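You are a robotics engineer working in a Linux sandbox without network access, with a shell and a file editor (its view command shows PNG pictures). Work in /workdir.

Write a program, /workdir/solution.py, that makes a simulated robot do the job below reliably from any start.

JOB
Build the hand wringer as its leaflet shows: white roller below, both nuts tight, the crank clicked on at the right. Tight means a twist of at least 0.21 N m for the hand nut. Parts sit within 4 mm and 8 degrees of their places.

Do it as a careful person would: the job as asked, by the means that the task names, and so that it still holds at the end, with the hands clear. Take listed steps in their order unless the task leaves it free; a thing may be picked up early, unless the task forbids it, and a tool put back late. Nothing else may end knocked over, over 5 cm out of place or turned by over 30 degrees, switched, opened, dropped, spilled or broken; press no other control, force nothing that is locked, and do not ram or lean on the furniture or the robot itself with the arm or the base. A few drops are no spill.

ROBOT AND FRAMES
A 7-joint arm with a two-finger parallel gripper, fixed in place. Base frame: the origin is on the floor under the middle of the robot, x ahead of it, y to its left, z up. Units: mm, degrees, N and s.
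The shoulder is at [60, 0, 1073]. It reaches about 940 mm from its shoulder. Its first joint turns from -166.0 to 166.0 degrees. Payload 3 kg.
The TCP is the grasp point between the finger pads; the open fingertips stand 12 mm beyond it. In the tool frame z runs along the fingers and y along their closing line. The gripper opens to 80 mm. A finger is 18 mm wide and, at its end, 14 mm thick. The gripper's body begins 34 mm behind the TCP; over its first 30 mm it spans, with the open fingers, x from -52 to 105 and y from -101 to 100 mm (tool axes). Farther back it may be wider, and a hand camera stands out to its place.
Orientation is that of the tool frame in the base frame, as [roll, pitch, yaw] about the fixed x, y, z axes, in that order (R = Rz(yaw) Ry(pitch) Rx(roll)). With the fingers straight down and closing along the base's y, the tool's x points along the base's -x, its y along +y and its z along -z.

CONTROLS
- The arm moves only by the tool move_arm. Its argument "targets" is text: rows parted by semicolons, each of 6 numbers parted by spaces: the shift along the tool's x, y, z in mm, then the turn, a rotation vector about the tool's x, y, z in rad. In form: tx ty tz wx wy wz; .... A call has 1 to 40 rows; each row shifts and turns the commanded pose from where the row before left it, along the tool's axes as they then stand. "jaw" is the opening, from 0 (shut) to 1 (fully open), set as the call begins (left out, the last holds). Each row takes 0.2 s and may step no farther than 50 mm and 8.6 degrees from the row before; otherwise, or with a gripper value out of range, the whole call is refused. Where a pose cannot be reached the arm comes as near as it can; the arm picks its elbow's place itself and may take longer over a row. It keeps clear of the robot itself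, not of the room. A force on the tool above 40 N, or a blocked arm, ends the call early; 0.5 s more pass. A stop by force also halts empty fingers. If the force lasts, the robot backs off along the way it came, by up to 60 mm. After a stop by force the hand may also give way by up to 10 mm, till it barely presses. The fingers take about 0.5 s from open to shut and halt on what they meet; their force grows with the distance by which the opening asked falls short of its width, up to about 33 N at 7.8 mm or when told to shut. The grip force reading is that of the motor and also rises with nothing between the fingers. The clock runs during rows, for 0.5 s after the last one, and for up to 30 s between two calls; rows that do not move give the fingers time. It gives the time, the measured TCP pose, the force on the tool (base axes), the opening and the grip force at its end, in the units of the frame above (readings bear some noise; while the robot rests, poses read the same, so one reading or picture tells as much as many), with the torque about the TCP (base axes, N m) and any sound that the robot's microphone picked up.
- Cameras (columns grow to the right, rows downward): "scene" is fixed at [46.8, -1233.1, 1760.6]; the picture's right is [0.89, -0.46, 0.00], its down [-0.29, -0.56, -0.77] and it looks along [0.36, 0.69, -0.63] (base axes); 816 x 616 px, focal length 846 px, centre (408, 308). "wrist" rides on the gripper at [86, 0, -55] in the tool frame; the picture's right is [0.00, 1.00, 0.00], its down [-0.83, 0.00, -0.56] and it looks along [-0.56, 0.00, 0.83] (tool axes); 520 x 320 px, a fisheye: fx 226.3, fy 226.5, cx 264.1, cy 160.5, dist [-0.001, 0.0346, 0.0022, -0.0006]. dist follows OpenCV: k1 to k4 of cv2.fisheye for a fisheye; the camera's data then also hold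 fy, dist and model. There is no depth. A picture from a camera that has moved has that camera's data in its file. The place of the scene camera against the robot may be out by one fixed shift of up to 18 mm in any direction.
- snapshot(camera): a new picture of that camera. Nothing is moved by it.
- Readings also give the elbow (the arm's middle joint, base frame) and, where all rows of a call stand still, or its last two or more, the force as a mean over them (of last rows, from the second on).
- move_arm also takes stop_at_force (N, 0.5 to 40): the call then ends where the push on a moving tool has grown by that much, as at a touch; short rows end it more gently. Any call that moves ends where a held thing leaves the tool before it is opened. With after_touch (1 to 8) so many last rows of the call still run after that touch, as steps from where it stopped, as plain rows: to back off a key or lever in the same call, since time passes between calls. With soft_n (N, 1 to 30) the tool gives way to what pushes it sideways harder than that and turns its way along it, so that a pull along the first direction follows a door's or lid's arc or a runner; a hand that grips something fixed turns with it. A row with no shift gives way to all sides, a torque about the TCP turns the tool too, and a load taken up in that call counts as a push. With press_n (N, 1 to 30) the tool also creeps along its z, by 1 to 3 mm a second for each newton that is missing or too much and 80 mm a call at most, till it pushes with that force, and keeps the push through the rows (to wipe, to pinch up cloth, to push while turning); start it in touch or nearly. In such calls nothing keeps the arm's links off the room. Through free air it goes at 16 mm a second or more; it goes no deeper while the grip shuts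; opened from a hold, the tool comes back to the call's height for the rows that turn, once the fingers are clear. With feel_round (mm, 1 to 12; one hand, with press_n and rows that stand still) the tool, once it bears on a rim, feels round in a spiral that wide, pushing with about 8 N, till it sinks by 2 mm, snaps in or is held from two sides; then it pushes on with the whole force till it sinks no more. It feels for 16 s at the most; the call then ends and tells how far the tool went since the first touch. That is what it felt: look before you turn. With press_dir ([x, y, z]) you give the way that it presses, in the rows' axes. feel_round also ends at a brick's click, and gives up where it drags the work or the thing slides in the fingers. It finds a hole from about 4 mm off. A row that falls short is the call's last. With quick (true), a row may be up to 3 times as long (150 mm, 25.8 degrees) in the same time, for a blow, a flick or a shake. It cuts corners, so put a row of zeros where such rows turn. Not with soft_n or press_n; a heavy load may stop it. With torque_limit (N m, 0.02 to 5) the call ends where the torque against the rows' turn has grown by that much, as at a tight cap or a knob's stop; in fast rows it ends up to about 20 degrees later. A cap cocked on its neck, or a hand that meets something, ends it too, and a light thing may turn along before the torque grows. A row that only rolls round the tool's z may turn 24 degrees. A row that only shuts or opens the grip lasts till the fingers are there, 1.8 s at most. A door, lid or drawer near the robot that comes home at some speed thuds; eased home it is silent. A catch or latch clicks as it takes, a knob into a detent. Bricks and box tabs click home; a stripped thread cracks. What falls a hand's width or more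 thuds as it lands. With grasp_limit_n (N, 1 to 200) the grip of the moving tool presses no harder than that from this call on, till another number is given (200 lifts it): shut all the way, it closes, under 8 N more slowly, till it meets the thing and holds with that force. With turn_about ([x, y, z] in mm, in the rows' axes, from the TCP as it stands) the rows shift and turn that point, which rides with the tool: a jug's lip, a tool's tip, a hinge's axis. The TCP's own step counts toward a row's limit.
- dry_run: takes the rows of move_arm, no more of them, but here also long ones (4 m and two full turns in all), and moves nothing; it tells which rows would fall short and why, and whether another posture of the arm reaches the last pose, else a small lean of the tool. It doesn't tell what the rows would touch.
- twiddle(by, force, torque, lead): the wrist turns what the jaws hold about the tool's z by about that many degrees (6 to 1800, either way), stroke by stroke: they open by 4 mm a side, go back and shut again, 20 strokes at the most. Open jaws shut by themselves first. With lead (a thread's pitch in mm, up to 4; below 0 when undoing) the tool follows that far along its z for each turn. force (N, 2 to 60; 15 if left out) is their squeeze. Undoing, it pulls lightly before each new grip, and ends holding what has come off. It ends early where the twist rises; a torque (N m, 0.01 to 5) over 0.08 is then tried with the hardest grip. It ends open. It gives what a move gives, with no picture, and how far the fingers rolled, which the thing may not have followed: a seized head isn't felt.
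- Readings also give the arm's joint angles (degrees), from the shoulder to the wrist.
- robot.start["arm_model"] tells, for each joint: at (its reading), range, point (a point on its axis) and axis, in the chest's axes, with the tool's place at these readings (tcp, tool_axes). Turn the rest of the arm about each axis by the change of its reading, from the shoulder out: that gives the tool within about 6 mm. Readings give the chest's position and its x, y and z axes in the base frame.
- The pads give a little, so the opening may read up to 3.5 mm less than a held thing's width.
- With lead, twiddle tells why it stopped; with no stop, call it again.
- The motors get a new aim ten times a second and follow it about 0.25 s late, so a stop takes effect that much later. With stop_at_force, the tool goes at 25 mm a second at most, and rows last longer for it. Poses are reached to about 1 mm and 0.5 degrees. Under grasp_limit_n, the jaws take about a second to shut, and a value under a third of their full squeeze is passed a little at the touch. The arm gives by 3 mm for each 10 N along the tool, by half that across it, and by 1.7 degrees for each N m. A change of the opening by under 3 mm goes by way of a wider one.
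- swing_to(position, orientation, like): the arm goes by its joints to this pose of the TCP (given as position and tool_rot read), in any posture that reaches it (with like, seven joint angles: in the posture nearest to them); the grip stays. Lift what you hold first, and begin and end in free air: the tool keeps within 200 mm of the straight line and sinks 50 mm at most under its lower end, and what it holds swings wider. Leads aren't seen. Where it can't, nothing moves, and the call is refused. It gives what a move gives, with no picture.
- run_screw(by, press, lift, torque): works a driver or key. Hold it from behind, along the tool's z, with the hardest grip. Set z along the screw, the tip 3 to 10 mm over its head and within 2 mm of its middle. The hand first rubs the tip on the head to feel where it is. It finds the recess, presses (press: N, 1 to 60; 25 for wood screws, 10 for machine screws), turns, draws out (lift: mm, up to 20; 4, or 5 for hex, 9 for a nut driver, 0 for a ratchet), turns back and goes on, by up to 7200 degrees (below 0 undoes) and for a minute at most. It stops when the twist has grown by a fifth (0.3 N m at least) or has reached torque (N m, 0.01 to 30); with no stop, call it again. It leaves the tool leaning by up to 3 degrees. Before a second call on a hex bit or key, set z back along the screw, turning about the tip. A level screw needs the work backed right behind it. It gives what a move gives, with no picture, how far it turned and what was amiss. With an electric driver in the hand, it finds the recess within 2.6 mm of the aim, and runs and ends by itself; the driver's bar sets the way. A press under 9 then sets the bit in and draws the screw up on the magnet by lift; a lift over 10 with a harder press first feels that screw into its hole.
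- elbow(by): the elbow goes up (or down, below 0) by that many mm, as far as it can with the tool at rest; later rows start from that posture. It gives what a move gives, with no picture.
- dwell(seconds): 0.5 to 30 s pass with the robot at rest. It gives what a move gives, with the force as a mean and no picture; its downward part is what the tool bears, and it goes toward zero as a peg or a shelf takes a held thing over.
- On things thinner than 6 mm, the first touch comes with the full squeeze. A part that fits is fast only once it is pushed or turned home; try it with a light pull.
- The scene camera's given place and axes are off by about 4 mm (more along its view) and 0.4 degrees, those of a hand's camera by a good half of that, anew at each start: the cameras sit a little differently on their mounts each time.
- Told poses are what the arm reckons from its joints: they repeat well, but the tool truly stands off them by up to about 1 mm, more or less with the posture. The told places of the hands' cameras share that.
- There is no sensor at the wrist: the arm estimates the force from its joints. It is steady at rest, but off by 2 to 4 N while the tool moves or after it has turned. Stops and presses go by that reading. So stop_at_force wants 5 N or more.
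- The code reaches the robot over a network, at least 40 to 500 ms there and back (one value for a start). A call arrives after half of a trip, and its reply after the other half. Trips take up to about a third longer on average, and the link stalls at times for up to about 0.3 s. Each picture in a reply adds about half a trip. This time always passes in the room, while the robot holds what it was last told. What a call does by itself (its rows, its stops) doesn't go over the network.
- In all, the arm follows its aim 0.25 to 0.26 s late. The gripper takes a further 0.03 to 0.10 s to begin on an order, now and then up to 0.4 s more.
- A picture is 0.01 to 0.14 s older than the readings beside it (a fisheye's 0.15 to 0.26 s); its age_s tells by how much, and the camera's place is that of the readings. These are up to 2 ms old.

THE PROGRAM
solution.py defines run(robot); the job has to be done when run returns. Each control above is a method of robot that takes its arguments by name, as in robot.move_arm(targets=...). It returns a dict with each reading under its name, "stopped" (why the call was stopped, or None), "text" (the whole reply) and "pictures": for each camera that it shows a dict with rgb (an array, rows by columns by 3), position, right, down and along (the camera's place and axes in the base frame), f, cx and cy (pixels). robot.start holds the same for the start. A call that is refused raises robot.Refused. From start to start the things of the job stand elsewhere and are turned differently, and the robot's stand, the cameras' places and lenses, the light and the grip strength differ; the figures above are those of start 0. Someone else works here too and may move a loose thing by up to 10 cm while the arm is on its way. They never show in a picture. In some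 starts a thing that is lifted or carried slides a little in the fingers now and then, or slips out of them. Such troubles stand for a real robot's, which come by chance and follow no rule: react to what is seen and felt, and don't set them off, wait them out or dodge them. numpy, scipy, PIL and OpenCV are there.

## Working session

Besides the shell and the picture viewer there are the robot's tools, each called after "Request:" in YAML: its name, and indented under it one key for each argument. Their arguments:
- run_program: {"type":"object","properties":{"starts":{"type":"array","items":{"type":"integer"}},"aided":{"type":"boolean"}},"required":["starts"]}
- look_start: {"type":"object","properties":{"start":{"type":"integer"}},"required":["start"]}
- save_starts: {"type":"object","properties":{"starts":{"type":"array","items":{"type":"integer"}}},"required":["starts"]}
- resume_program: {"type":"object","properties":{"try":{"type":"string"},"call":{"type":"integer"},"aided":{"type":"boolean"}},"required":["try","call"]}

Start 0 reads:
time_s: 0.0
position: [387.7, 351.8, 1064.5]
tool_rot: [-180.0, 0.0, 180.0]
contact_force: [0.0, 0.0, 0.0]
ft_torque: [0.0, 0.0, 0.0]
width: 80.0
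grip_force: 0.0
joint angles: [46.4, -10.9, 0.6, 131.9, 0.1, 59.0, 46.9]
elbow: [73.9, 15.9, 1398.7]
chest position: [0.0, 0.2, 1073.1]
chest axes: [[1.0, 0.0, 0.0], [0.0, 1.0, 0.0], [0.0, 0.0, 1.0]]
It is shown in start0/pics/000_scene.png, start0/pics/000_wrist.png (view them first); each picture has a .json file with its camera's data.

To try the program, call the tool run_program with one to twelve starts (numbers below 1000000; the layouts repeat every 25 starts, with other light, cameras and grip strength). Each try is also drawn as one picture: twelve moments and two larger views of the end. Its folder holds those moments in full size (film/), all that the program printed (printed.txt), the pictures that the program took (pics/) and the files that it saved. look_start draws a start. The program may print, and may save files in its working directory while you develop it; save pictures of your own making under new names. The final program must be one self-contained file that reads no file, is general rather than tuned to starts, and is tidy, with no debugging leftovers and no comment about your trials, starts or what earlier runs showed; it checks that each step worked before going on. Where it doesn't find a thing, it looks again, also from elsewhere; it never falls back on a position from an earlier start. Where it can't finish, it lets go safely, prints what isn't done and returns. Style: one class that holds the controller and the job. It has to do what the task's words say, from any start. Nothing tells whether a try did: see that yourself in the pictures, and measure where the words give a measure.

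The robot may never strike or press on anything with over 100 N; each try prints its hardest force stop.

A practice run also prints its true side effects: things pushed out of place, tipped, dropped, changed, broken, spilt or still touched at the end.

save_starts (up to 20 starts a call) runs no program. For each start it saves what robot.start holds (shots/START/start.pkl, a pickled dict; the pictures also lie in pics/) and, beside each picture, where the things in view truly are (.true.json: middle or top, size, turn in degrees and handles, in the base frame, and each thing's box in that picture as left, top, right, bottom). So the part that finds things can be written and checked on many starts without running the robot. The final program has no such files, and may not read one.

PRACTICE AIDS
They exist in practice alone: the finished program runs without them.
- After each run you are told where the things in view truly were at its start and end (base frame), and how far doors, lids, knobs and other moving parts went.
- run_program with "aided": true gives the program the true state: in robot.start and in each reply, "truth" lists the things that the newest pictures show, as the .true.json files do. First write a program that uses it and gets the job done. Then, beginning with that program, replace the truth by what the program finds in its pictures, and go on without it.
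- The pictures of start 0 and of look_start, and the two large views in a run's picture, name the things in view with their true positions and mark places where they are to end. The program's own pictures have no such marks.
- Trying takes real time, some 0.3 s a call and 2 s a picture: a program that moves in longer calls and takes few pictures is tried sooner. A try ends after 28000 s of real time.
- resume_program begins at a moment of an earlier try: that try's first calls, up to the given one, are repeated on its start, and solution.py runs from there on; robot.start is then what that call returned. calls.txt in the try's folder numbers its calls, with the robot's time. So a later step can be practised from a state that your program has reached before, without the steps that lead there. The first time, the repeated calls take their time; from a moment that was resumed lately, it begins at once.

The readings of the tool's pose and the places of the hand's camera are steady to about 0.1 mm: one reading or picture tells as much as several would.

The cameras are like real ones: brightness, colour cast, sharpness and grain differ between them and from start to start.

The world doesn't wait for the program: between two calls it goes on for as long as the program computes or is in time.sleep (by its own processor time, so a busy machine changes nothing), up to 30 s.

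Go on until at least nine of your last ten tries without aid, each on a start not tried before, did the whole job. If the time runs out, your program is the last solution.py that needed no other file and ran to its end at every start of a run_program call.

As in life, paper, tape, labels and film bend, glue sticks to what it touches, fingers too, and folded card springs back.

```bash
cd /workdir && ls -laR . | head -50 && cat start0/pics/*.json
```

```text
.:
total 16
drwxr-xr-x  4 agent agent 4096 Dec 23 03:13 .
drwxr-xr-x 22 root  root  4096 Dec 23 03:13 ..
drwxr-xr-x  2 agent agent 4096 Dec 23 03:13 pics
drwxr-xr-x  3 agent agent 4096 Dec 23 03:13 start0

./pics:
total 8
drwxr-xr-x 2 agent agent 4096 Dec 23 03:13 .
drwxr-xr-x 4 agent agent 4096 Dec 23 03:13 ..

./start0:
total 12
drwxr-xr-x 3 agent agent 4096 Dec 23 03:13 .
drwxr-xr-x 4 agent agent 4096 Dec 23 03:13 ..
drwxr-xr-x 2 agent agent 4096 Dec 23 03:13 pics

./start0/pics:
total 872
drwxr-xr-x 2 agent agent   4096 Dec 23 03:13 .
drwxr-xr-x 3 agent agent   4096 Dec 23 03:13 ..
-rw-r--r-- 1 agent agent    195 Jan  1  1970 000_scene.json
-rw-r--r-- 1 agent agent 646462 Jan  1  1970 000_scene.png
-rw-r--r-- 1 agent agent    266 Jan  1  1970 000_wrist.json
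-rw-r--r-- 1 agent agent 228971 Jan  1  1970 000_wrist.png
{"position": [46.8, -1233.1, 1760.6], "right": [0.8881, -0.4596, 0.0], "down": [-0.2906, -0.5617, -0.7746], "along": [0.356, 0.688, -0.6324], "f": 846.2, "cx": 408.0, "cy": 308.0, "age_s": 0.062}{"position": [302.1, 352.2, 1118.6], "right": [0.0, 1.0, 0.0012], "down": [0.8266, -0.0007, 0.5628], "along": [0.5628, 0.0009, -0.8266], "f": 226.3, "cx": 264.1, "cy": 160.5, "fy": 226.5, "dist": [-0.001, 0.0346, 0.0022, -0.0006], "model": "fisheye", "age_s": 0.248}
```

View /workdir/start0/pics/000_scene.png

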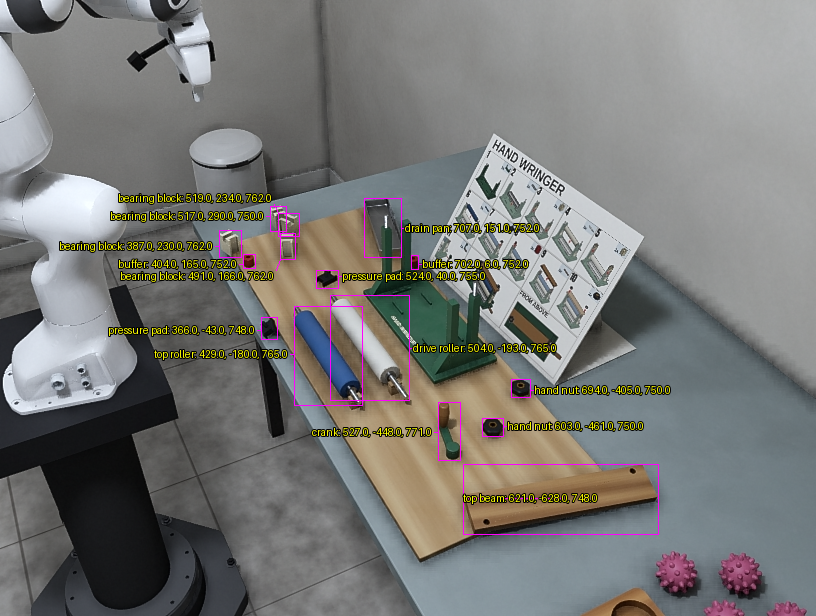

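View /workdir/start0/pics/000_wrist.png

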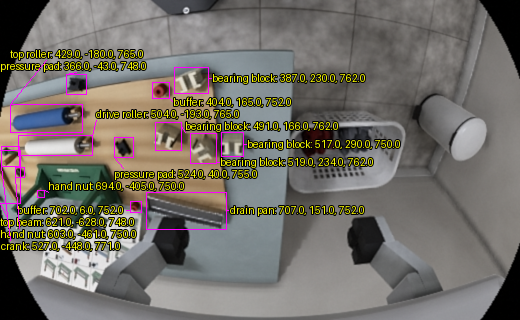

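Request:
save_starts:
  starts: [0,1,2,3,4,5,6,7,8,9,10,11]

```text
shots/0: start.pkl, pics/000_scene.true.json, pics/000_wrist.true.json
shots/1: start.pkl, pics/000_scene.true.json, pics/000_wrist.true.json
shots/2: start.pkl, pics/000_scene.true.json, pics/000_wrist.true.json
shots/3: start.pkl, pics/000_scene.true.json, pics/000_wrist.true.json
shots/4: start.pkl, pics/000_scene.true.json, pics/000_wrist.true.json
shots/5: start.pkl, pics/000_scene.true.json, pics/000_wrist.true.json
shots/6: start.pkl, pics/000_scene.true.json, pics/000_wrist.true.json
shots/7: start.pkl, pics/000_scene.true.json, pics/000_wrist.true.json
shots/8: start.pkl, pics/000_scene.true.json, pics/000_wrist.true.json
shots/9: start.pkl, pics/000_scene.true.json, pics/000_wrist.true.json
shots/10: start.pkl, pics/000_scene.true.json, pics/000_wrist.true.json
shots/11: start.pkl, pics/000_scene.true.json, pics/000_wrist.true.json
```

```bash
cd /workdir && nproc && free -g && python3 -V && pip list 2>/dev/null | head -80; which gcc g++ cc clang
```

```text
2
               total        used        free      shared  buff/cache   available
Mem:               3           0           3           0           0           3
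Swap:              0           0           0
Python 3.13.15which: no gcc in (/usr/local/sbin:/usr/local/bin:/usr/sbin:/usr/bin:/sbin:/bin)
which: no g++ in (/usr/local/sbin:/usr/local/bin:/usr/sbin:/usr/bin:/sbin:/bin)
which: no cc in (/usr/local/sbin:/usr/local/bin:/usr/sbin:/usr/bin:/sbin:/bin)
which: no clang in (/usr/local/sbin:/usr/local/bin:/usr/sbin:/usr/bin:/sbin:/bin)
```

```bash
cd /workdir && ls -R shots/0 && cat shots/0/pics/000_scene.true.json && python3 -c "
import pickle, numpy, scipy, cv2, PIL
print(numpy.__version__, scipy.__version__, cv2.__version__, PIL.__version__)
d=pickle.load(open('shots/0/start.pkl','rb'))
for k,v in d.items():
    if k!='pictures': print(k, v)
for k,v in d['pictures'].items():
    print(k, {a:(b.shape if a=='rgb' else b) for a,b in v.items()})
"; python3 -c "
import pkgutil
print([m.name for m in pkgutil.iter_modules() if 'site-packages' in str(m.module_finder)])"
```

```text
shots/0:
pics
start.pkl

shots/0/pics:
000_scene.json
000_scene.png
000_scene.true.json
000_wrist.json
000_wrist.png
000_wrist.true.json
{"time_s": 0.0, "things": [{"name": "drain pan", "centre": [707.0, 151.0, 752.0], "size": [200.0, 56.0, 20.0], "yaw": 74.0, "tilt": 0, "foot_top_z": [742.0, 762.0], "box": [364, 198, 401, 257]}, {"name": "bearing block", "centre": [491.0, 166.0, 762.0], "size": [25.0, 36.0, 41.0], "yaw": -26.0, "tilt": 0, "foot_top_z": [742.0, 782.0], "box": [280, 233, 295, 259]}, {"name": "bearing block", "centre": [519.0, 234.0, 762.0], "size": [25.0, 36.0, 41.0], "yaw": 117.0, "tilt": 0, "foot_top_z": [742.0, 782.0], "box": [278, 213, 299, 236]}, {"name": "bearing block", "centre": [517.0, 290.0, 750.0], "size": [25.0, 36.0, 41.0], "yaw": 178.0, "tilt": 0, "foot_top_z": [730.0, 771.0], "box": [270, 206, 286, 231]}, {"name": "bearing block",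 "centre": [387.0, 230.0, 762.0], "size": [25.0, 36.0, 41.0], "yaw": -164.0, "tilt": 0, "foot_top_z": [742.0, 782.0], "box": [219, 230, 241, 257]}, {"name": "pressure pad", "centre": [524.0, 40.0, 755.0], "size": [25.0, 36.0, 26.0], "yaw": 105.0, "tilt": 0, "foot_top_z": [742.0, 768.0], "box": [316, 270, 338, 288]}, {"name": "buffer", "centre": [404.0, 165.0, 752.0], "size": [22.0, 21.0, 20.0], "yaw": -48.0, "tilt": 0, "foot_top_z": [742.0, 762.0], "box": [243, 254, 255, 268]}, {"name": "pressure pad", "centre": [366.0, -43.0, 748.0], "size": [25.0, 36.0, 26.0], "yaw": -13.0, "tilt": 32, "foot_top_z": [730.0, 765.0], "box": [261, 317, 277, 339]}, {"name": "buffer", "centre": [702.0, 6.0, 752.0], "size": [22.0, 21.0, 20.0], "yaw": -64.0, "tilt": 0, "foot_top_z": [742.0, 762.0], "box": [411, 255, 418, 269]}, {"name": "drive roller", "centre": [504.0, -193.0, 765.0], "size": [40.0, 40.0, 310.0], "yaw": 0.0, "tilt": 90, "foot_top_z": [741.0, 788.0], "box": [330, 295, 409, 400]}, {"name": "top roller", "centre": [429.0, -180.0, 765.0], "size": [40.0, 40.0, 284.0], "yaw": 0.0, "tilt": 90, "foot_top_z": [741.0, 788.0], "box": [294, 306, 362, 405]}, {"name": "top beam", "centre": [621.0, -628.0, 748.0], "size": [290.0, 58.0, 14.0], "yaw": 166.0, "tilt": 10, "foot_top_z": [730.0, 766.0], "box": [463, 464, 658, 534]}, {"name": "hand nut", "centre": [694.0, -405.0, 750.0], "size": [33.0, 33.0, 17.0], "yaw": 83.0, "tilt": 0, "foot_top_z": [742.0, 759.0], "box": [511, 379, 530, 397]}, {"name": "hand nut", "centre": [603.0, -461.0, 750.0], "size": [33.0, 33.0, 17.0], "yaw": -177.0, "tilt": 0, "foot_top_z": [742.0, 759.0], "box": [482, 418, 503, 436]}, {"name": "crank", "centre": [527.0, -448.0, 771.0], "size": [76.0, 22.0, 58.0], "yaw": 76.0, "tilt": 0, "foot_top_z": [742.0, 800.0], "box":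 [438, 402, 460, 460]}]}2.3.5 1.16.1 4.12.0 12.3.0
stopped None
text time_s: 0.0
position: [387.7, 351.8, 1064.5]
tool_rot: [-180.0, 0.0, 180.0]
contact_force: [0.0, 0.0, 0.0]
ft_torque: [0.0, 0.0, 0.0]
width: 80.0
grip_force: 0.0
joint angles: [46.4, -10.9, 0.6, 131.9, 0.1, 59.0, 46.9]
elbow: [73.9, 15.9, 1398.7]
chest position: [0.0, 0.2, 1073.1]
chest axes: [[1.0, 0.0, 0.0], [0.0, 1.0, 0.0], [0.0, 0.0, 1.0]]
time_s 0.0
position [387.7, 351.8, 1064.5]
tool_rot [-180.0, 0.0, 180.0]
contact_force [0.0, 0.0, 0.0]
ft_torque [0.0, 0.0, 0.0]
width 80.0
grip_force 0.0
joint angles [46.4, -10.9, 0.6, 131.9, 0.1, 59.0, 46.9]
elbow [73.9, 15.9, 1398.7]
chest position [0.0, 0.2, 1073.1]
chest axes [[1.0, 0.0, 0.0], [0.0, 1.0, 0.0], [0.0, 0.0, 1.0]]
arm_model {'at': [46.39, -10.86, 0.63, 131.89, 0.14, 58.99, 46.94], 'range': [[-164.0, 164.0], [-99.0, 99.0], [-164.0, 164.0], [6.0, 174.0], [-164.0, 164.0], [-33.0, 179.0], [-209.0, 119.0]], 'point': [[60.0, 0.0, 0.0], [60.0, 0.0, 0.0], [18.9, -43.1, 310.3], [74.1, 16.2, 325.9], [327.7, 287.8, 198.6], [327.7, 287.8, 198.6], [387.8, 352.1, 91.6]], 'axis': [[0.0, 0.0, 1.0], [-0.724, 0.6898, 0.0], [-0.13, -0.1365, 0.9821], [-0.7315, 0.6818, -0.0021], [0.5851, 0.6261, -0.5155], [-0.7307, 0.6828, 0.0], [-0.0002, -0.0002, -1.0]], 'slides': [False, False, False, False, False, False, False], 'tcp': [387.7, 352.0, -8.4], 'tool_axes': [[-1.0, -0.0001, 0.0002], [-0.0001, 1.0, -0.0002], [-0.0002, -0.0002, -1.0]]}
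scene {'position': array([   46.8, -1233.1,  1760.6]), 'right': array([ 0.8881, -0.4596,  0.    ]), 'down': array([-0.2906, -0.5617, -0.7746]), 'along': array([ 0.356 ,  0.688 , -0.6324]), 'f': 846.2, 'cx': 408.0, 'cy': 308.0, 'age_s': 0.062, 'rgb': (616, 816, 3)}
wrist {'position': array([ 302.1,  352.2, 1118.6]), 'right': array([0.    , 1.    , 0.0012]), 'down': array([ 8.266e-01, -7.000e-04,  5.628e-01]), 'along': array([ 0.5628,  0.0009, -0.8266]), 'f': 226.3, 'cx': 264.1, 'cy': 160.5, 'fy': 226.5, 'dist': array([-0.001 ,  0.0346,  0.0022, -0.0006]), 'model': 'fisheye', 'age_s': 0.248, 'rgb': (320, 520, 3)}
['OpenGL', 'PIL', 'absl', 'etils', 'fsspec', 'glfw', 'importlib_resources', 'mujoco', 'numpy', 'scipy', 'typing_extensions', 'zipp']
```

Request:
save_starts:
  starts: [12,13,14,15,16,17,18,19,20,21,22,23,24]

```text
shots/12: start.pkl, pics/000_scene.true.json, pics/000_wrist.true.json
shots/13: start.pkl, pics/000_scene.true.json, pics/000_wrist.true.json
shots/14: start.pkl, pics/000_scene.true.json, pics/000_wrist.true.json
shots/15: start.pkl, pics/000_scene.true.json, pics/000_wrist.true.json
shots/16: start.pkl, pics/000_scene.true.json, pics/000_wrist.true.json
shots/17: start.pkl, pics/000_scene.true.json, pics/000_wrist.true.json
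shots/18: start.pkl, pics/000_scene.true.json, pics/000_wrist.true.json
shots/19: start.pkl, pics/000_scene.true.json, pics/000_wrist.true.json
shots/20: start.pkl, pics/000_scene.true.json, pics/000_wrist.true.json
shots/21: start.pkl, pics/000_scene.true.json, pics/000_wrist.true.json
shots/22: start.pkl, pics/000_scene.true.json, pics/000_wrist.true.json
shots/23: start.pkl, pics/000_scene.true.json, pics/000_wrist.true.json
shots/24: start.pkl, pics/000_scene.true.json, pics/000_wrist.true.json
```

```bash
cd /workdir && mkdir -p v && python3 -c "
from PIL import Image
for g in range(0,25,4):
    im=Image.new('RGB',(1632,1232))
    for i in range(4):
        if g+i<25: im.paste(Image.open(f'shots/{g+i}/pics/000_scene.png'),((i%2)*816,(i//2)*616))
    im.save(f'v/m{g}.png')
"
python3 -c "
import json,pickle
for s in range(25):
    d=pickle.load(open(f'shots/{s}/start.pkl','rb'))
    print(s, d['position'], d['tool_rot'], d['chest position'], d['pictures']['scene']['position'], d['pictures']['scene']['f'], d['pictures']['scene']['rgb'].shape, d['pictures']['wrist']['f'], d['pictures']['wrist']['rgb'].shape)
"
```

```text
0 [387.7, 351.8, 1064.5] [-180.0, 0.0, 180.0] [0.0, 0.2, 1073.1] [   46.8 -1233.1  1760.6] 846.2 (616, 816, 3) 226.3 (320, 520, 3)
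1 [24.8, 440.6, 1110.3] [-179.9, 0.0, 179.9] [0.1, -0.1, 1073.0] [ 748.3 -349.8 1671.6] 599.0 (616, 816, 3) 226.3 (320, 520, 3)
2 [102.0, 437.8, 1064.9] [180.0, 0.0, -179.9] [-0.2, -0.3, 1073.0] [ 688.8 -458.4 1618.2] 602.2 (616, 816, 3) 226.3 (320, 520, 3)
3 [554.6, 39.1, 1080.6] [180.0, 0.0, -180.0] [-0.0, 0.1, 1073.0] [ 134.5 -447.1 1710.9] 781.5 (616, 816, 3) 226.3 (320, 520, 3)
4 [265.4, 392.1, 1010.6] [180.0, 0.0, -180.0] [0.0, -0.0, 1072.8] [ 869.  -350.9 1535.2] 639.8 (616, 816, 3) 226.3 (320, 520, 3)
5 [135.3, 510.1, 1027.7] [179.9, 0.0, 179.9] [0.0, 0.3, 1072.9] [1016.6 -116.9 1986.8] 846.2 (616, 816, 3) 226.3 (320, 520, 3)
6 [256.1, -395.9, 1050.2] [180.0, 0.0, -180.0] [-0.1, 0.1, 1073.0] [ 886.4   -4.4 1525. ] 742.7 (616, 816, 3) 226.3 (320, 520, 3)
7 [186.6, 525.5, 1039.3] [-180.0, 0.0, 180.0] [-0.2, -0.1, 1072.9] [ 538.4 -860.1 1596.5] 846.2 (616, 816, 3) 226.3 (320, 520, 3)
8 [288.8, 402.7, 1106.8] [180.0, 0.0, -179.9] [0.1, 0.2, 1072.9] [ 348.6 -637.5 1851.8] 846.2 (616, 816, 3) 226.3 (320, 520, 3)
9 [414.8, -172.8, 1049.7] [-180.0, 0.0, 180.0] [-0.0, 0.0, 1072.9] [ 548.6  787.8 1393. ] 846.2 (616, 816, 3) 226.3 (320, 520, 3)
10 [197.6, 385.1, 1056.1] [-180.0, 0.0, -180.0] [-0.0, -0.2, 1073.0] [ 515.9 -424.8 1601.4] 580.9 (616, 816, 3) 226.3 (320, 520, 3)
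11 [469.7, 37.4, 1050.3] [-180.0, 0.0, 180.0] [0.1, -0.1, 1072.9] [ 101.2  940.7 1576.1] 729.3 (616, 816, 3) 226.3 (320, 520, 3)
12 [158.2, 442.0, 1047.3] [180.0, 0.0, -180.0] [-0.0, -0.2, 1073.0] [ 315.7 -343.8 1714.1] 696.1 (616, 816, 3) 226.3 (320, 520, 3)
13 [370.2, 313.6, 1080.4] [180.0, 0.0, -180.0] [0.1, 0.1, 1073.0] [-487.3  611.  1724.4] 846.2 (616, 816, 3) 226.3 (320, 520, 3)
14 [181.8, 370.1, 1028.1] [-180.0, 0.0, -180.0] [-0.1, -0.1, 1072.9] [ 479.1 -842.4 1586.5] 846.2 (616, 816, 3) 226.3 (320, 520, 3)
15 [443.4, 179.2, 1068.2] [-179.8, -0.2, 179.6] [-0.1, 0.1, 1072.8] [ 993.2 -843.9 1754.9] 846.2 (616, 816, 3) 226.3 (320, 520, 3)
16 [165.8, 505.7, 1086.5] [180.0, 0.0, -180.0] [0.0, 0.2, 1073.0] [ 718.9 -495.7 2005.9] 795.7 (616, 816, 3) 226.3 (320, 520, 3)
17 [182.9, 370.2, 1083.9] [180.0, 0.0, -180.0] [0.0, 0.1, 1072.9] [  46.8  526.1 1731. ] 677.0 (616, 816, 3) 226.3 (320, 520, 3)
18 [-37.0, 408.7, 1023.7] [-180.0, 0.0, 180.0] [-0.3, 0.1, 1072.9] [ 346.4 -268.4 1770.6] 689.0 (616, 816, 3) 226.3 (320, 520, 3)
19 [10.7, 391.9, 1087.6] [-180.0, 0.0, -180.0] [-0.0, -0.0, 1073.1] [ 639.3 -575.5 1469.7] 711.6 (616, 816, 3) 226.3 (320, 520, 3)
20 [492.9, 73.2, 1011.1] [180.0, 0.0, -179.9] [-0.1, -0.0, 1073.2] [ 137.8 -719.7 1769.2] 670.7 (616, 816, 3) 226.3 (320, 520, 3)
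21 [407.1, 346.2, 1061.0] [180.0, 0.0, -180.0] [-0.1, 0.1, 1072.8] [-675.5  380.  1605.6] 846.2 (616, 816, 3) 226.3 (320, 520, 3)
22 [361.5, 423.2, 1067.0] [-180.0, 0.0, 180.0] [-0.0, 0.2, 1072.9] [-199.1  656.  1406.3] 689.8 (616, 816, 3) 226.3 (320, 520, 3)
23 [56.6, 452.5, 1083.3] [-180.0, 0.0, -180.0] [0.1, -0.1, 1073.1] [ 740.8 -737.  1574.7] 846.2 (616, 816, 3) 226.3 (320, 520, 3)
24 [260.3, 371.6, 1019.1] [-180.0, 0.0, 180.0] [0.1, -0.2, 1073.1] [ 787.1 -616.7 1629. ] 774.3 (616, 816, 3) 226.3 (320, 520, 3)
```

View /workdir/v/m0.png

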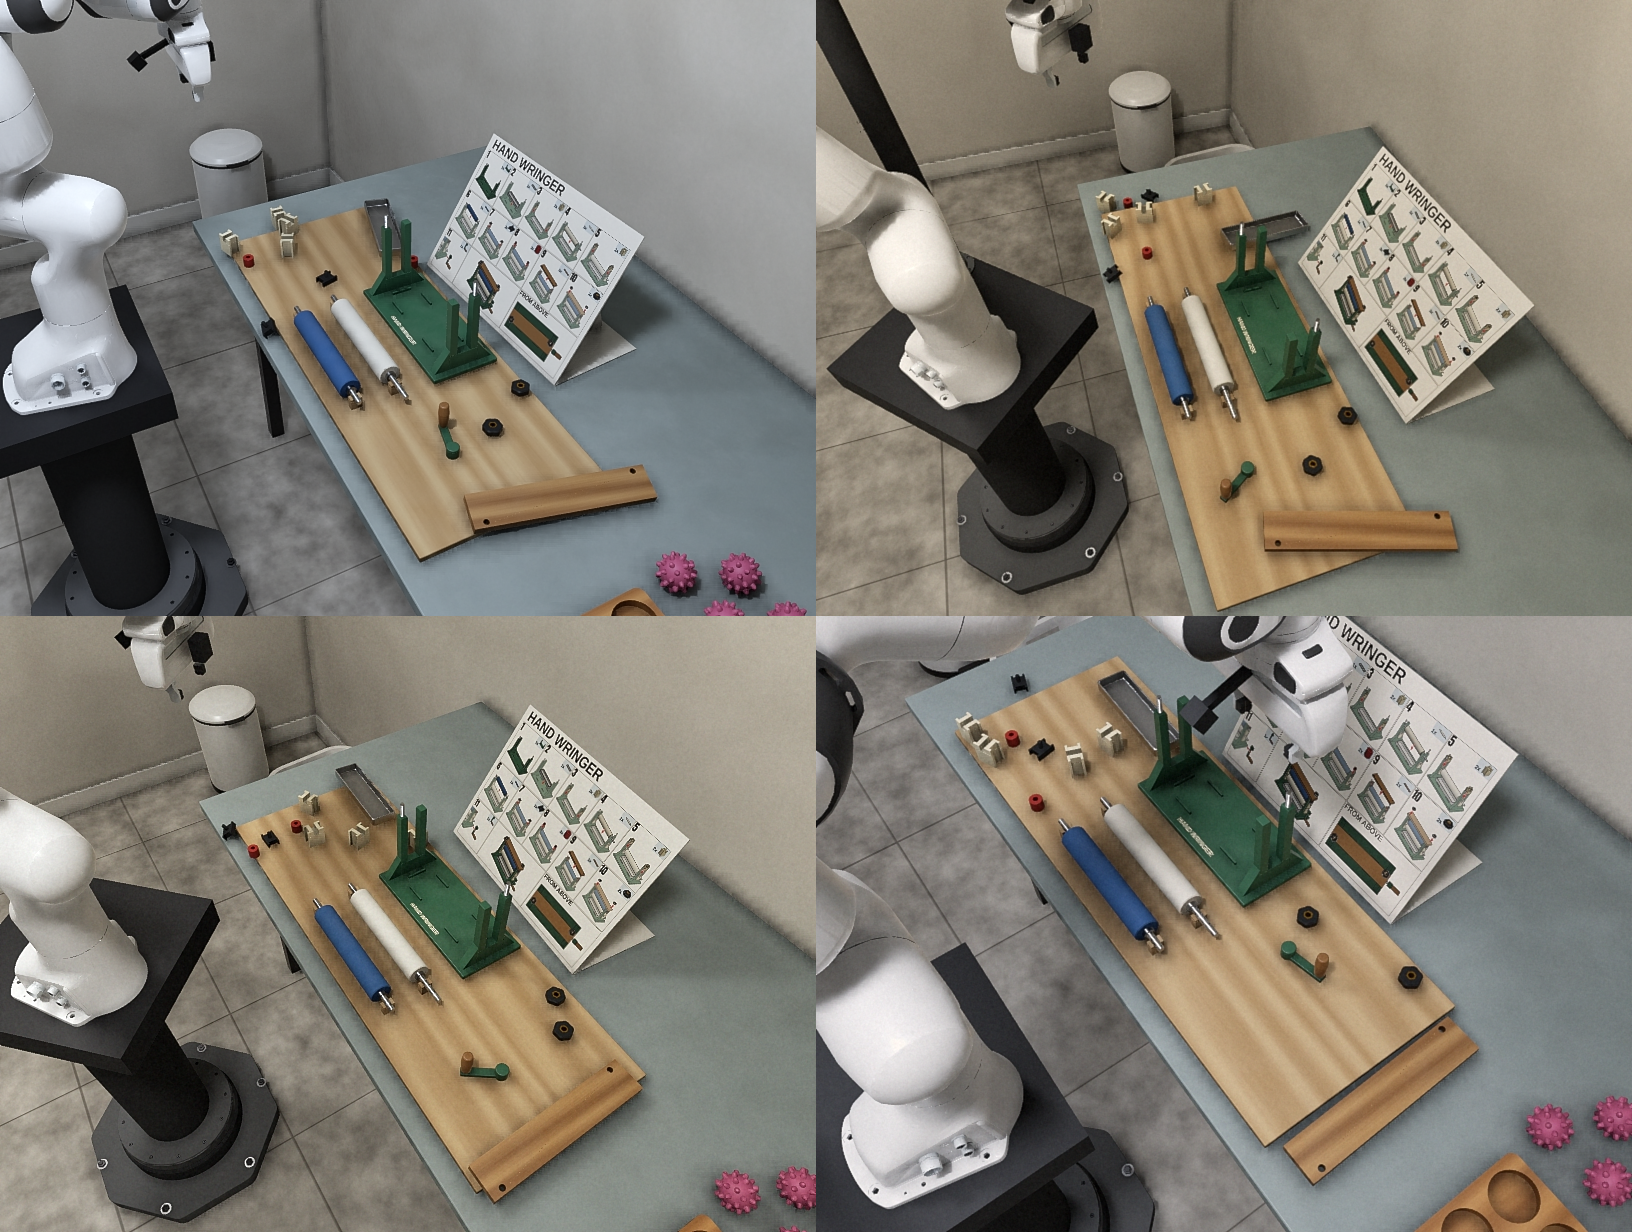

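View /workdir/v/m4.png

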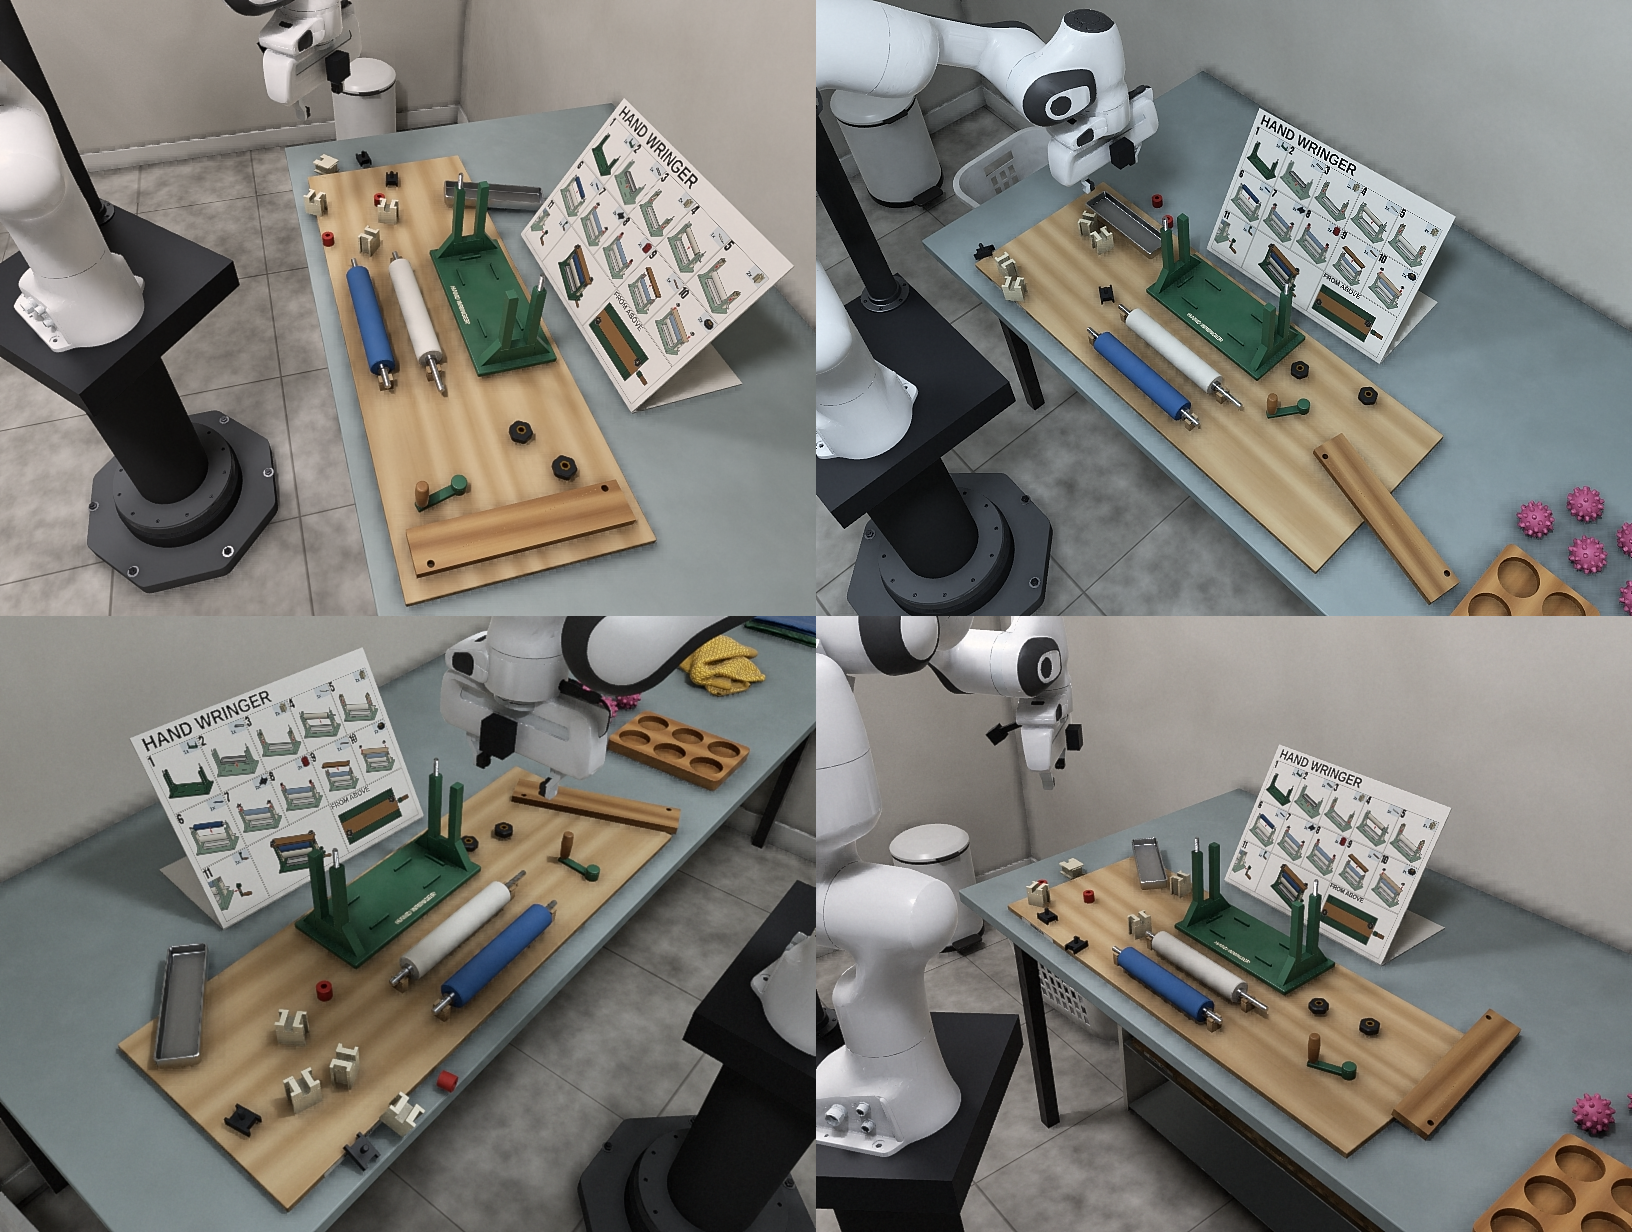

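View /workdir/v/m8.png

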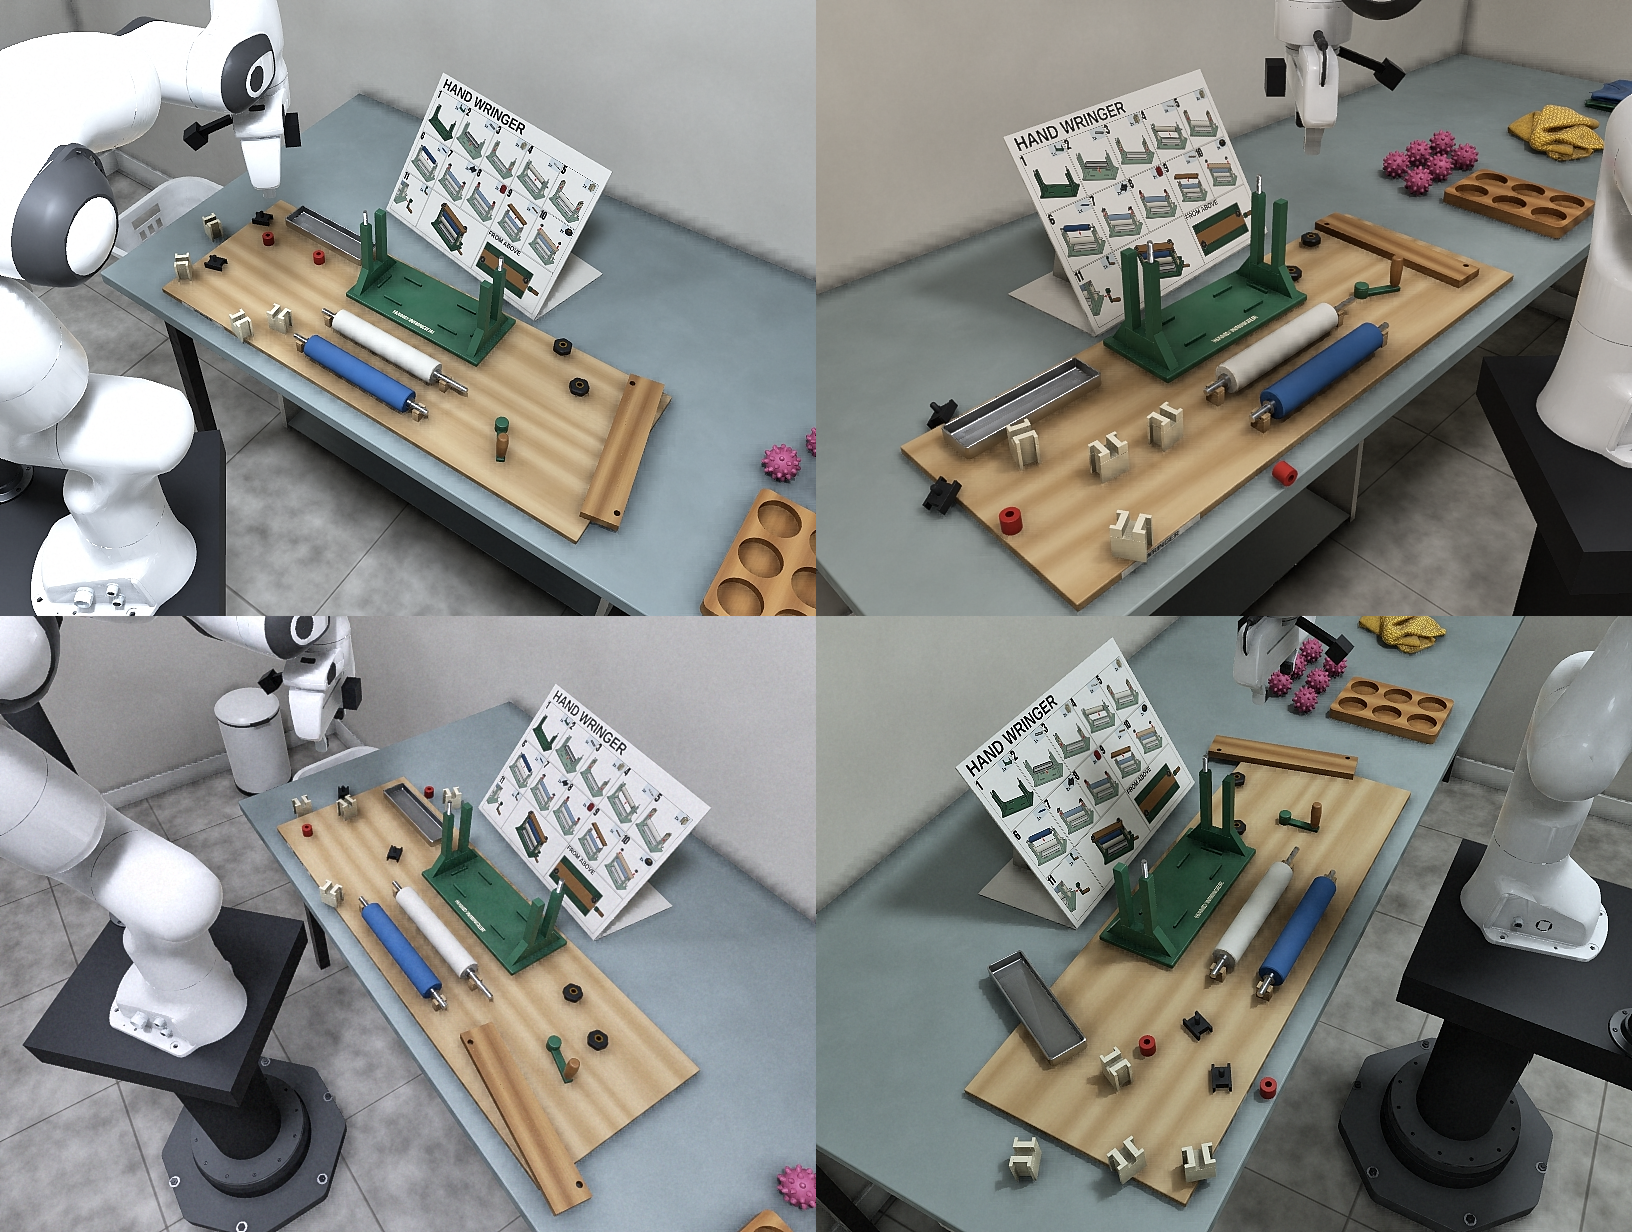

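```bash
cd /workdir && python3 -c "
import json,pickle
for s in range(25):
    t=json.load(open(f'shots/{s}/pics/000_scene.true.json'))['things']
    print(s,len(t), ' | '.join(f\"{x['name']} {x['centre']} y{x['yaw']:.0f} t{x['tilt']} {x['foot_top_z']}\" for x in t if (x['tilt'] not in (0,) and 'roller' not in x['name']) or x['name'] in('top beam','drive roller')))
import collections
c=collections.Counter()
for s in range(25):
    t=json.load(open(f'shots/{s}/pics/000_scene.true.json'))['things']
    for x in t: c[(x['name'],tuple(x['size']),tuple(x.keys()))]+=1
for k,v in c.items(): print(k[:2],v)
"
```

```text
0 15 pressure pad [366.0, -43.0, 748.0] y-13 t32 [730.0, 765.0] | drive roller [504.0, -193.0, 765.0] y0 t90 [741.0, 788.0] | top beam [621.0, -628.0, 748.0] y166 t10 [730.0, 766.0]
1 15 drain pan [379.0, 571.0, 751.0] y-128 t6 [730.0, 772.0] | pressure pad [143.0, 309.0, 750.0] y146 t23 [730.0, 770.0] | drive roller [422.0, 220.0, 765.0] y45 t90 [741.0, 788.0] | top beam [782.0, 30.0, 749.0] y-153 t0 [742.0, 756.0]
2 15 pressure pad [112.0, 405.0, 748.0] y-161 t32 [730.0, 765.0] | drive roller [528.0, 185.0, 765.0] y45 t90 [741.0, 788.0] | top beam [848.0, -87.0, 749.0] y-133 t0 [742.0, 756.0]
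3 16 drive roller [454.0, 157.0, 765.0] y0 t90 [741.0, 788.0] | top beam [498.0, -308.0, 737.0] y2 t0 [730.0, 744.0]
4 16 drain pan [490.0, 624.0, 750.0] y31 t5 [730.0, 770.0] | bearing block [135.0, 542.0, 742.0] y177 t90 [730.0, 755.0] | drive roller [528.0, 255.0, 765.0] y45 t90 [741.0, 788.0] | top beam [823.0, 24.0, 749.0] y45 t0 [742.0, 756.0]
5 16 pressure pad [-121.0, 365.0, 751.0] y-46 t26 [730.0, 772.0] | drive roller [343.0, 454.0, 765.0] y90 t90 [741.0, 788.0] | top beam [786.0, 476.0, 748.0] y168 t4 [730.0, 766.0]
6 16 bearing block [548.0, -313.0, 756.0] y11 t24 [730.0, 782.0] | buffer [468.0, -308.0, 740.0] y13 t90 [726.0, 755.0] | pressure pad [608.0, -318.0, 749.0] y-180 t23 [730.0, 768.0] | drive roller [257.0, -454.0, 765.0] y-90 t90 [741.0, 788.0] | top beam [-148.0, -476.0, 749.0] y-68 t0 [742.0, 756.0]
7 15 bearing block [152.0, 715.0, 742.0] y152 t90 [730.0, 755.0] | drive roller [458.0, 326.0, 765.0] y45 t90 [741.0, 788.0] | top beam [855.0, 108.0, 747.0] y-129 t13 [730.0, 764.0]
8 16 drive roller [458.0, 326.0, 765.0] y45 t90 [741.0, 788.0] | top beam [793.0, 83.0, 749.0] y57 t0 [742.0, 756.0]
9 16 pressure pad [832.0, 120.0, 750.0] y152 t24 [730.0, 771.0] | buffer [454.0, 91.0, 740.0] y-142 t90 [726.0, 755.0] | pressure pad [869.0, -25.0, 748.0] y173 t32 [730.0, 765.0] | drive roller [432.0, -139.0, 765.0] y-45 t90 [741.0, 788.0] | top beam [224.0, -439.0, 749.0] y-47 t0 [742.0, 756.0]
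10 16 drive roller [422.0, 220.0, 765.0] y45 t90 [741.0, 788.0] | top beam [600.0, -64.0, 749.0] y125 t0 [742.0, 756.0]
11 16 drive roller [404.0, 207.0, 765.0] y0 t90 [741.0, 788.0] | top beam [543.0, -203.0, 749.0] y-169 t0 [742.0, 756.0]
12 16 drain pan [278.0, 665.0, 752.0] y69 t7 [730.0, 773.0] | bearing block [44.0, 401.0, 756.0] y-64 t29 [730.0, 783.0] | bearing block [55.0, 665.0, 742.0] y57 t90 [730.0, 755.0] | pressure pad [112.0, 708.0, 751.0] y102 t27 [730.0, 771.0] | drive roller [351.0, 291.0, 765.0] y45 t90 [741.0, 788.0] | top beam [682.0, -10.0, 746.0] y53 t10 [730.0, 761.0]
13 16 pressure pad [152.0, 373.0, 750.0] y-30 t24 [730.0, 771.0] | drive roller [493.0, 220.0, 765.0] y45 t90 [741.0, 788.0] | top beam [843.0, -73.0, 746.0] y-115 t7 [730.0, 762.0]
14 16 buffer [73.0, 690.0, 740.0] y40 t90 [726.0, 755.0] | buffer [6.0, 626.0, 740.0] y-134 t90 [726.0, 755.0] | drive roller [422.0, 361.0, 765.0] y45 t90 [741.0, 788.0] | top beam [780.0, 83.0, 747.0] y16 t6 [730.0, 763.0]
15 16 bearing block [305.0, 569.0, 742.0] y66 t90 [730.0, 755.0] | pressure pad [162.0, 427.0, 742.0] y-23 t90 [730.0, 755.0] | drive roller [564.0, 149.0, 765.0] y45 t90 [741.0, 788.0] | top beam [808.0, -150.0, 749.0] y-41 t0 [742.0, 756.0]
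16 15 bearing block [477.0, 636.0, 742.0] y53 t90 [730.0, 755.0] | drive roller [493.0, 291.0, 765.0] y45 t90 [741.0, 788.0] | top beam [797.0, 6.0, 749.0] y-112 t0 [742.0, 756.0]
17 15 drive roller [599.0, 255.0, 765.0] y45 t90 [741.0, 788.0] | top beam [918.0, 37.0, 749.0] y-139 t0 [742.0, 756.0]
18 15 pressure pad [138.0, 741.0, 748.0] y-36 t32 [730.0, 765.0] | drive roller [422.0, 361.0, 765.0] y45 t90 [741.0, 788.0] | top beam [818.0, 98.0, 737.0] y48 t0 [730.0, 744.0]
19 15 drive roller [458.0, 326.0, 765.0] y45 t90 [741.0, 788.0] | top beam [777.0, 9.0, 747.0] y-168 t5 [730.0, 764.0]
20 16 buffer [499.0, 283.0, 740.0] y0 t90 [727.0, 754.0] | drive roller [554.0, -193.0, 765.0] y0 t90 [741.0, 788.0] | top beam [580.0, -645.0, 747.0] y-124 t4 [730.0, 764.0]
21 16 pressure pad [432.0, 673.0, 748.0] y-175 t32 [730.0, 765.0] | drive roller [493.0, 291.0, 765.0] y45 t90 [741.0, 788.0] | top beam [792.0, -41.0, 748.0] y-44 t4 [730.0, 765.0]
22 16 drive roller [528.0, 326.0, 765.0] y45 t90 [741.0, 788.0] | top beam [894.0, 32.0, 745.0] y-117 t6 [730.0, 759.0]
23 15 drive roller [422.0, 361.0, 765.0] y45 t90 [741.0, 788.0] | top beam [711.0, 64.0, 749.0] y-118 t0 [742.0, 756.0]
24 16 pressure pad [150.0, 465.0, 751.0] y87 t23 [730.0, 771.0] | drive roller [493.0, 149.0, 765.0] y45 t90 [741.0, 788.0] | top beam [882.0, -73.0, 748.0] y79 t6 [730.0, 767.0]
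('drain pan', (200.0, 56.0, 20.0)) 25
('bearing block', (25.0, 36.0, 41.0)) 100
('pressure pad', (25.0, 36.0, 26.0)) 50
('buffer', (22.0, 21.0, 20.0)) 50
('drive roller', (40.0, 40.0, 310.0)) 25
('top roller', (40.0, 40.0, 284.0)) 25
('top beam', (290.0, 58.0, 14.0)) 25
('hand nut', (33.0, 33.0, 17.0)) 50
('crank', (76.0, 22.0, 58.0)) 25
('wringer frame', (290.0, 130.0, 187.0)) 8
('wringer board', (880.0, 330.0, 35.0)) 8
```

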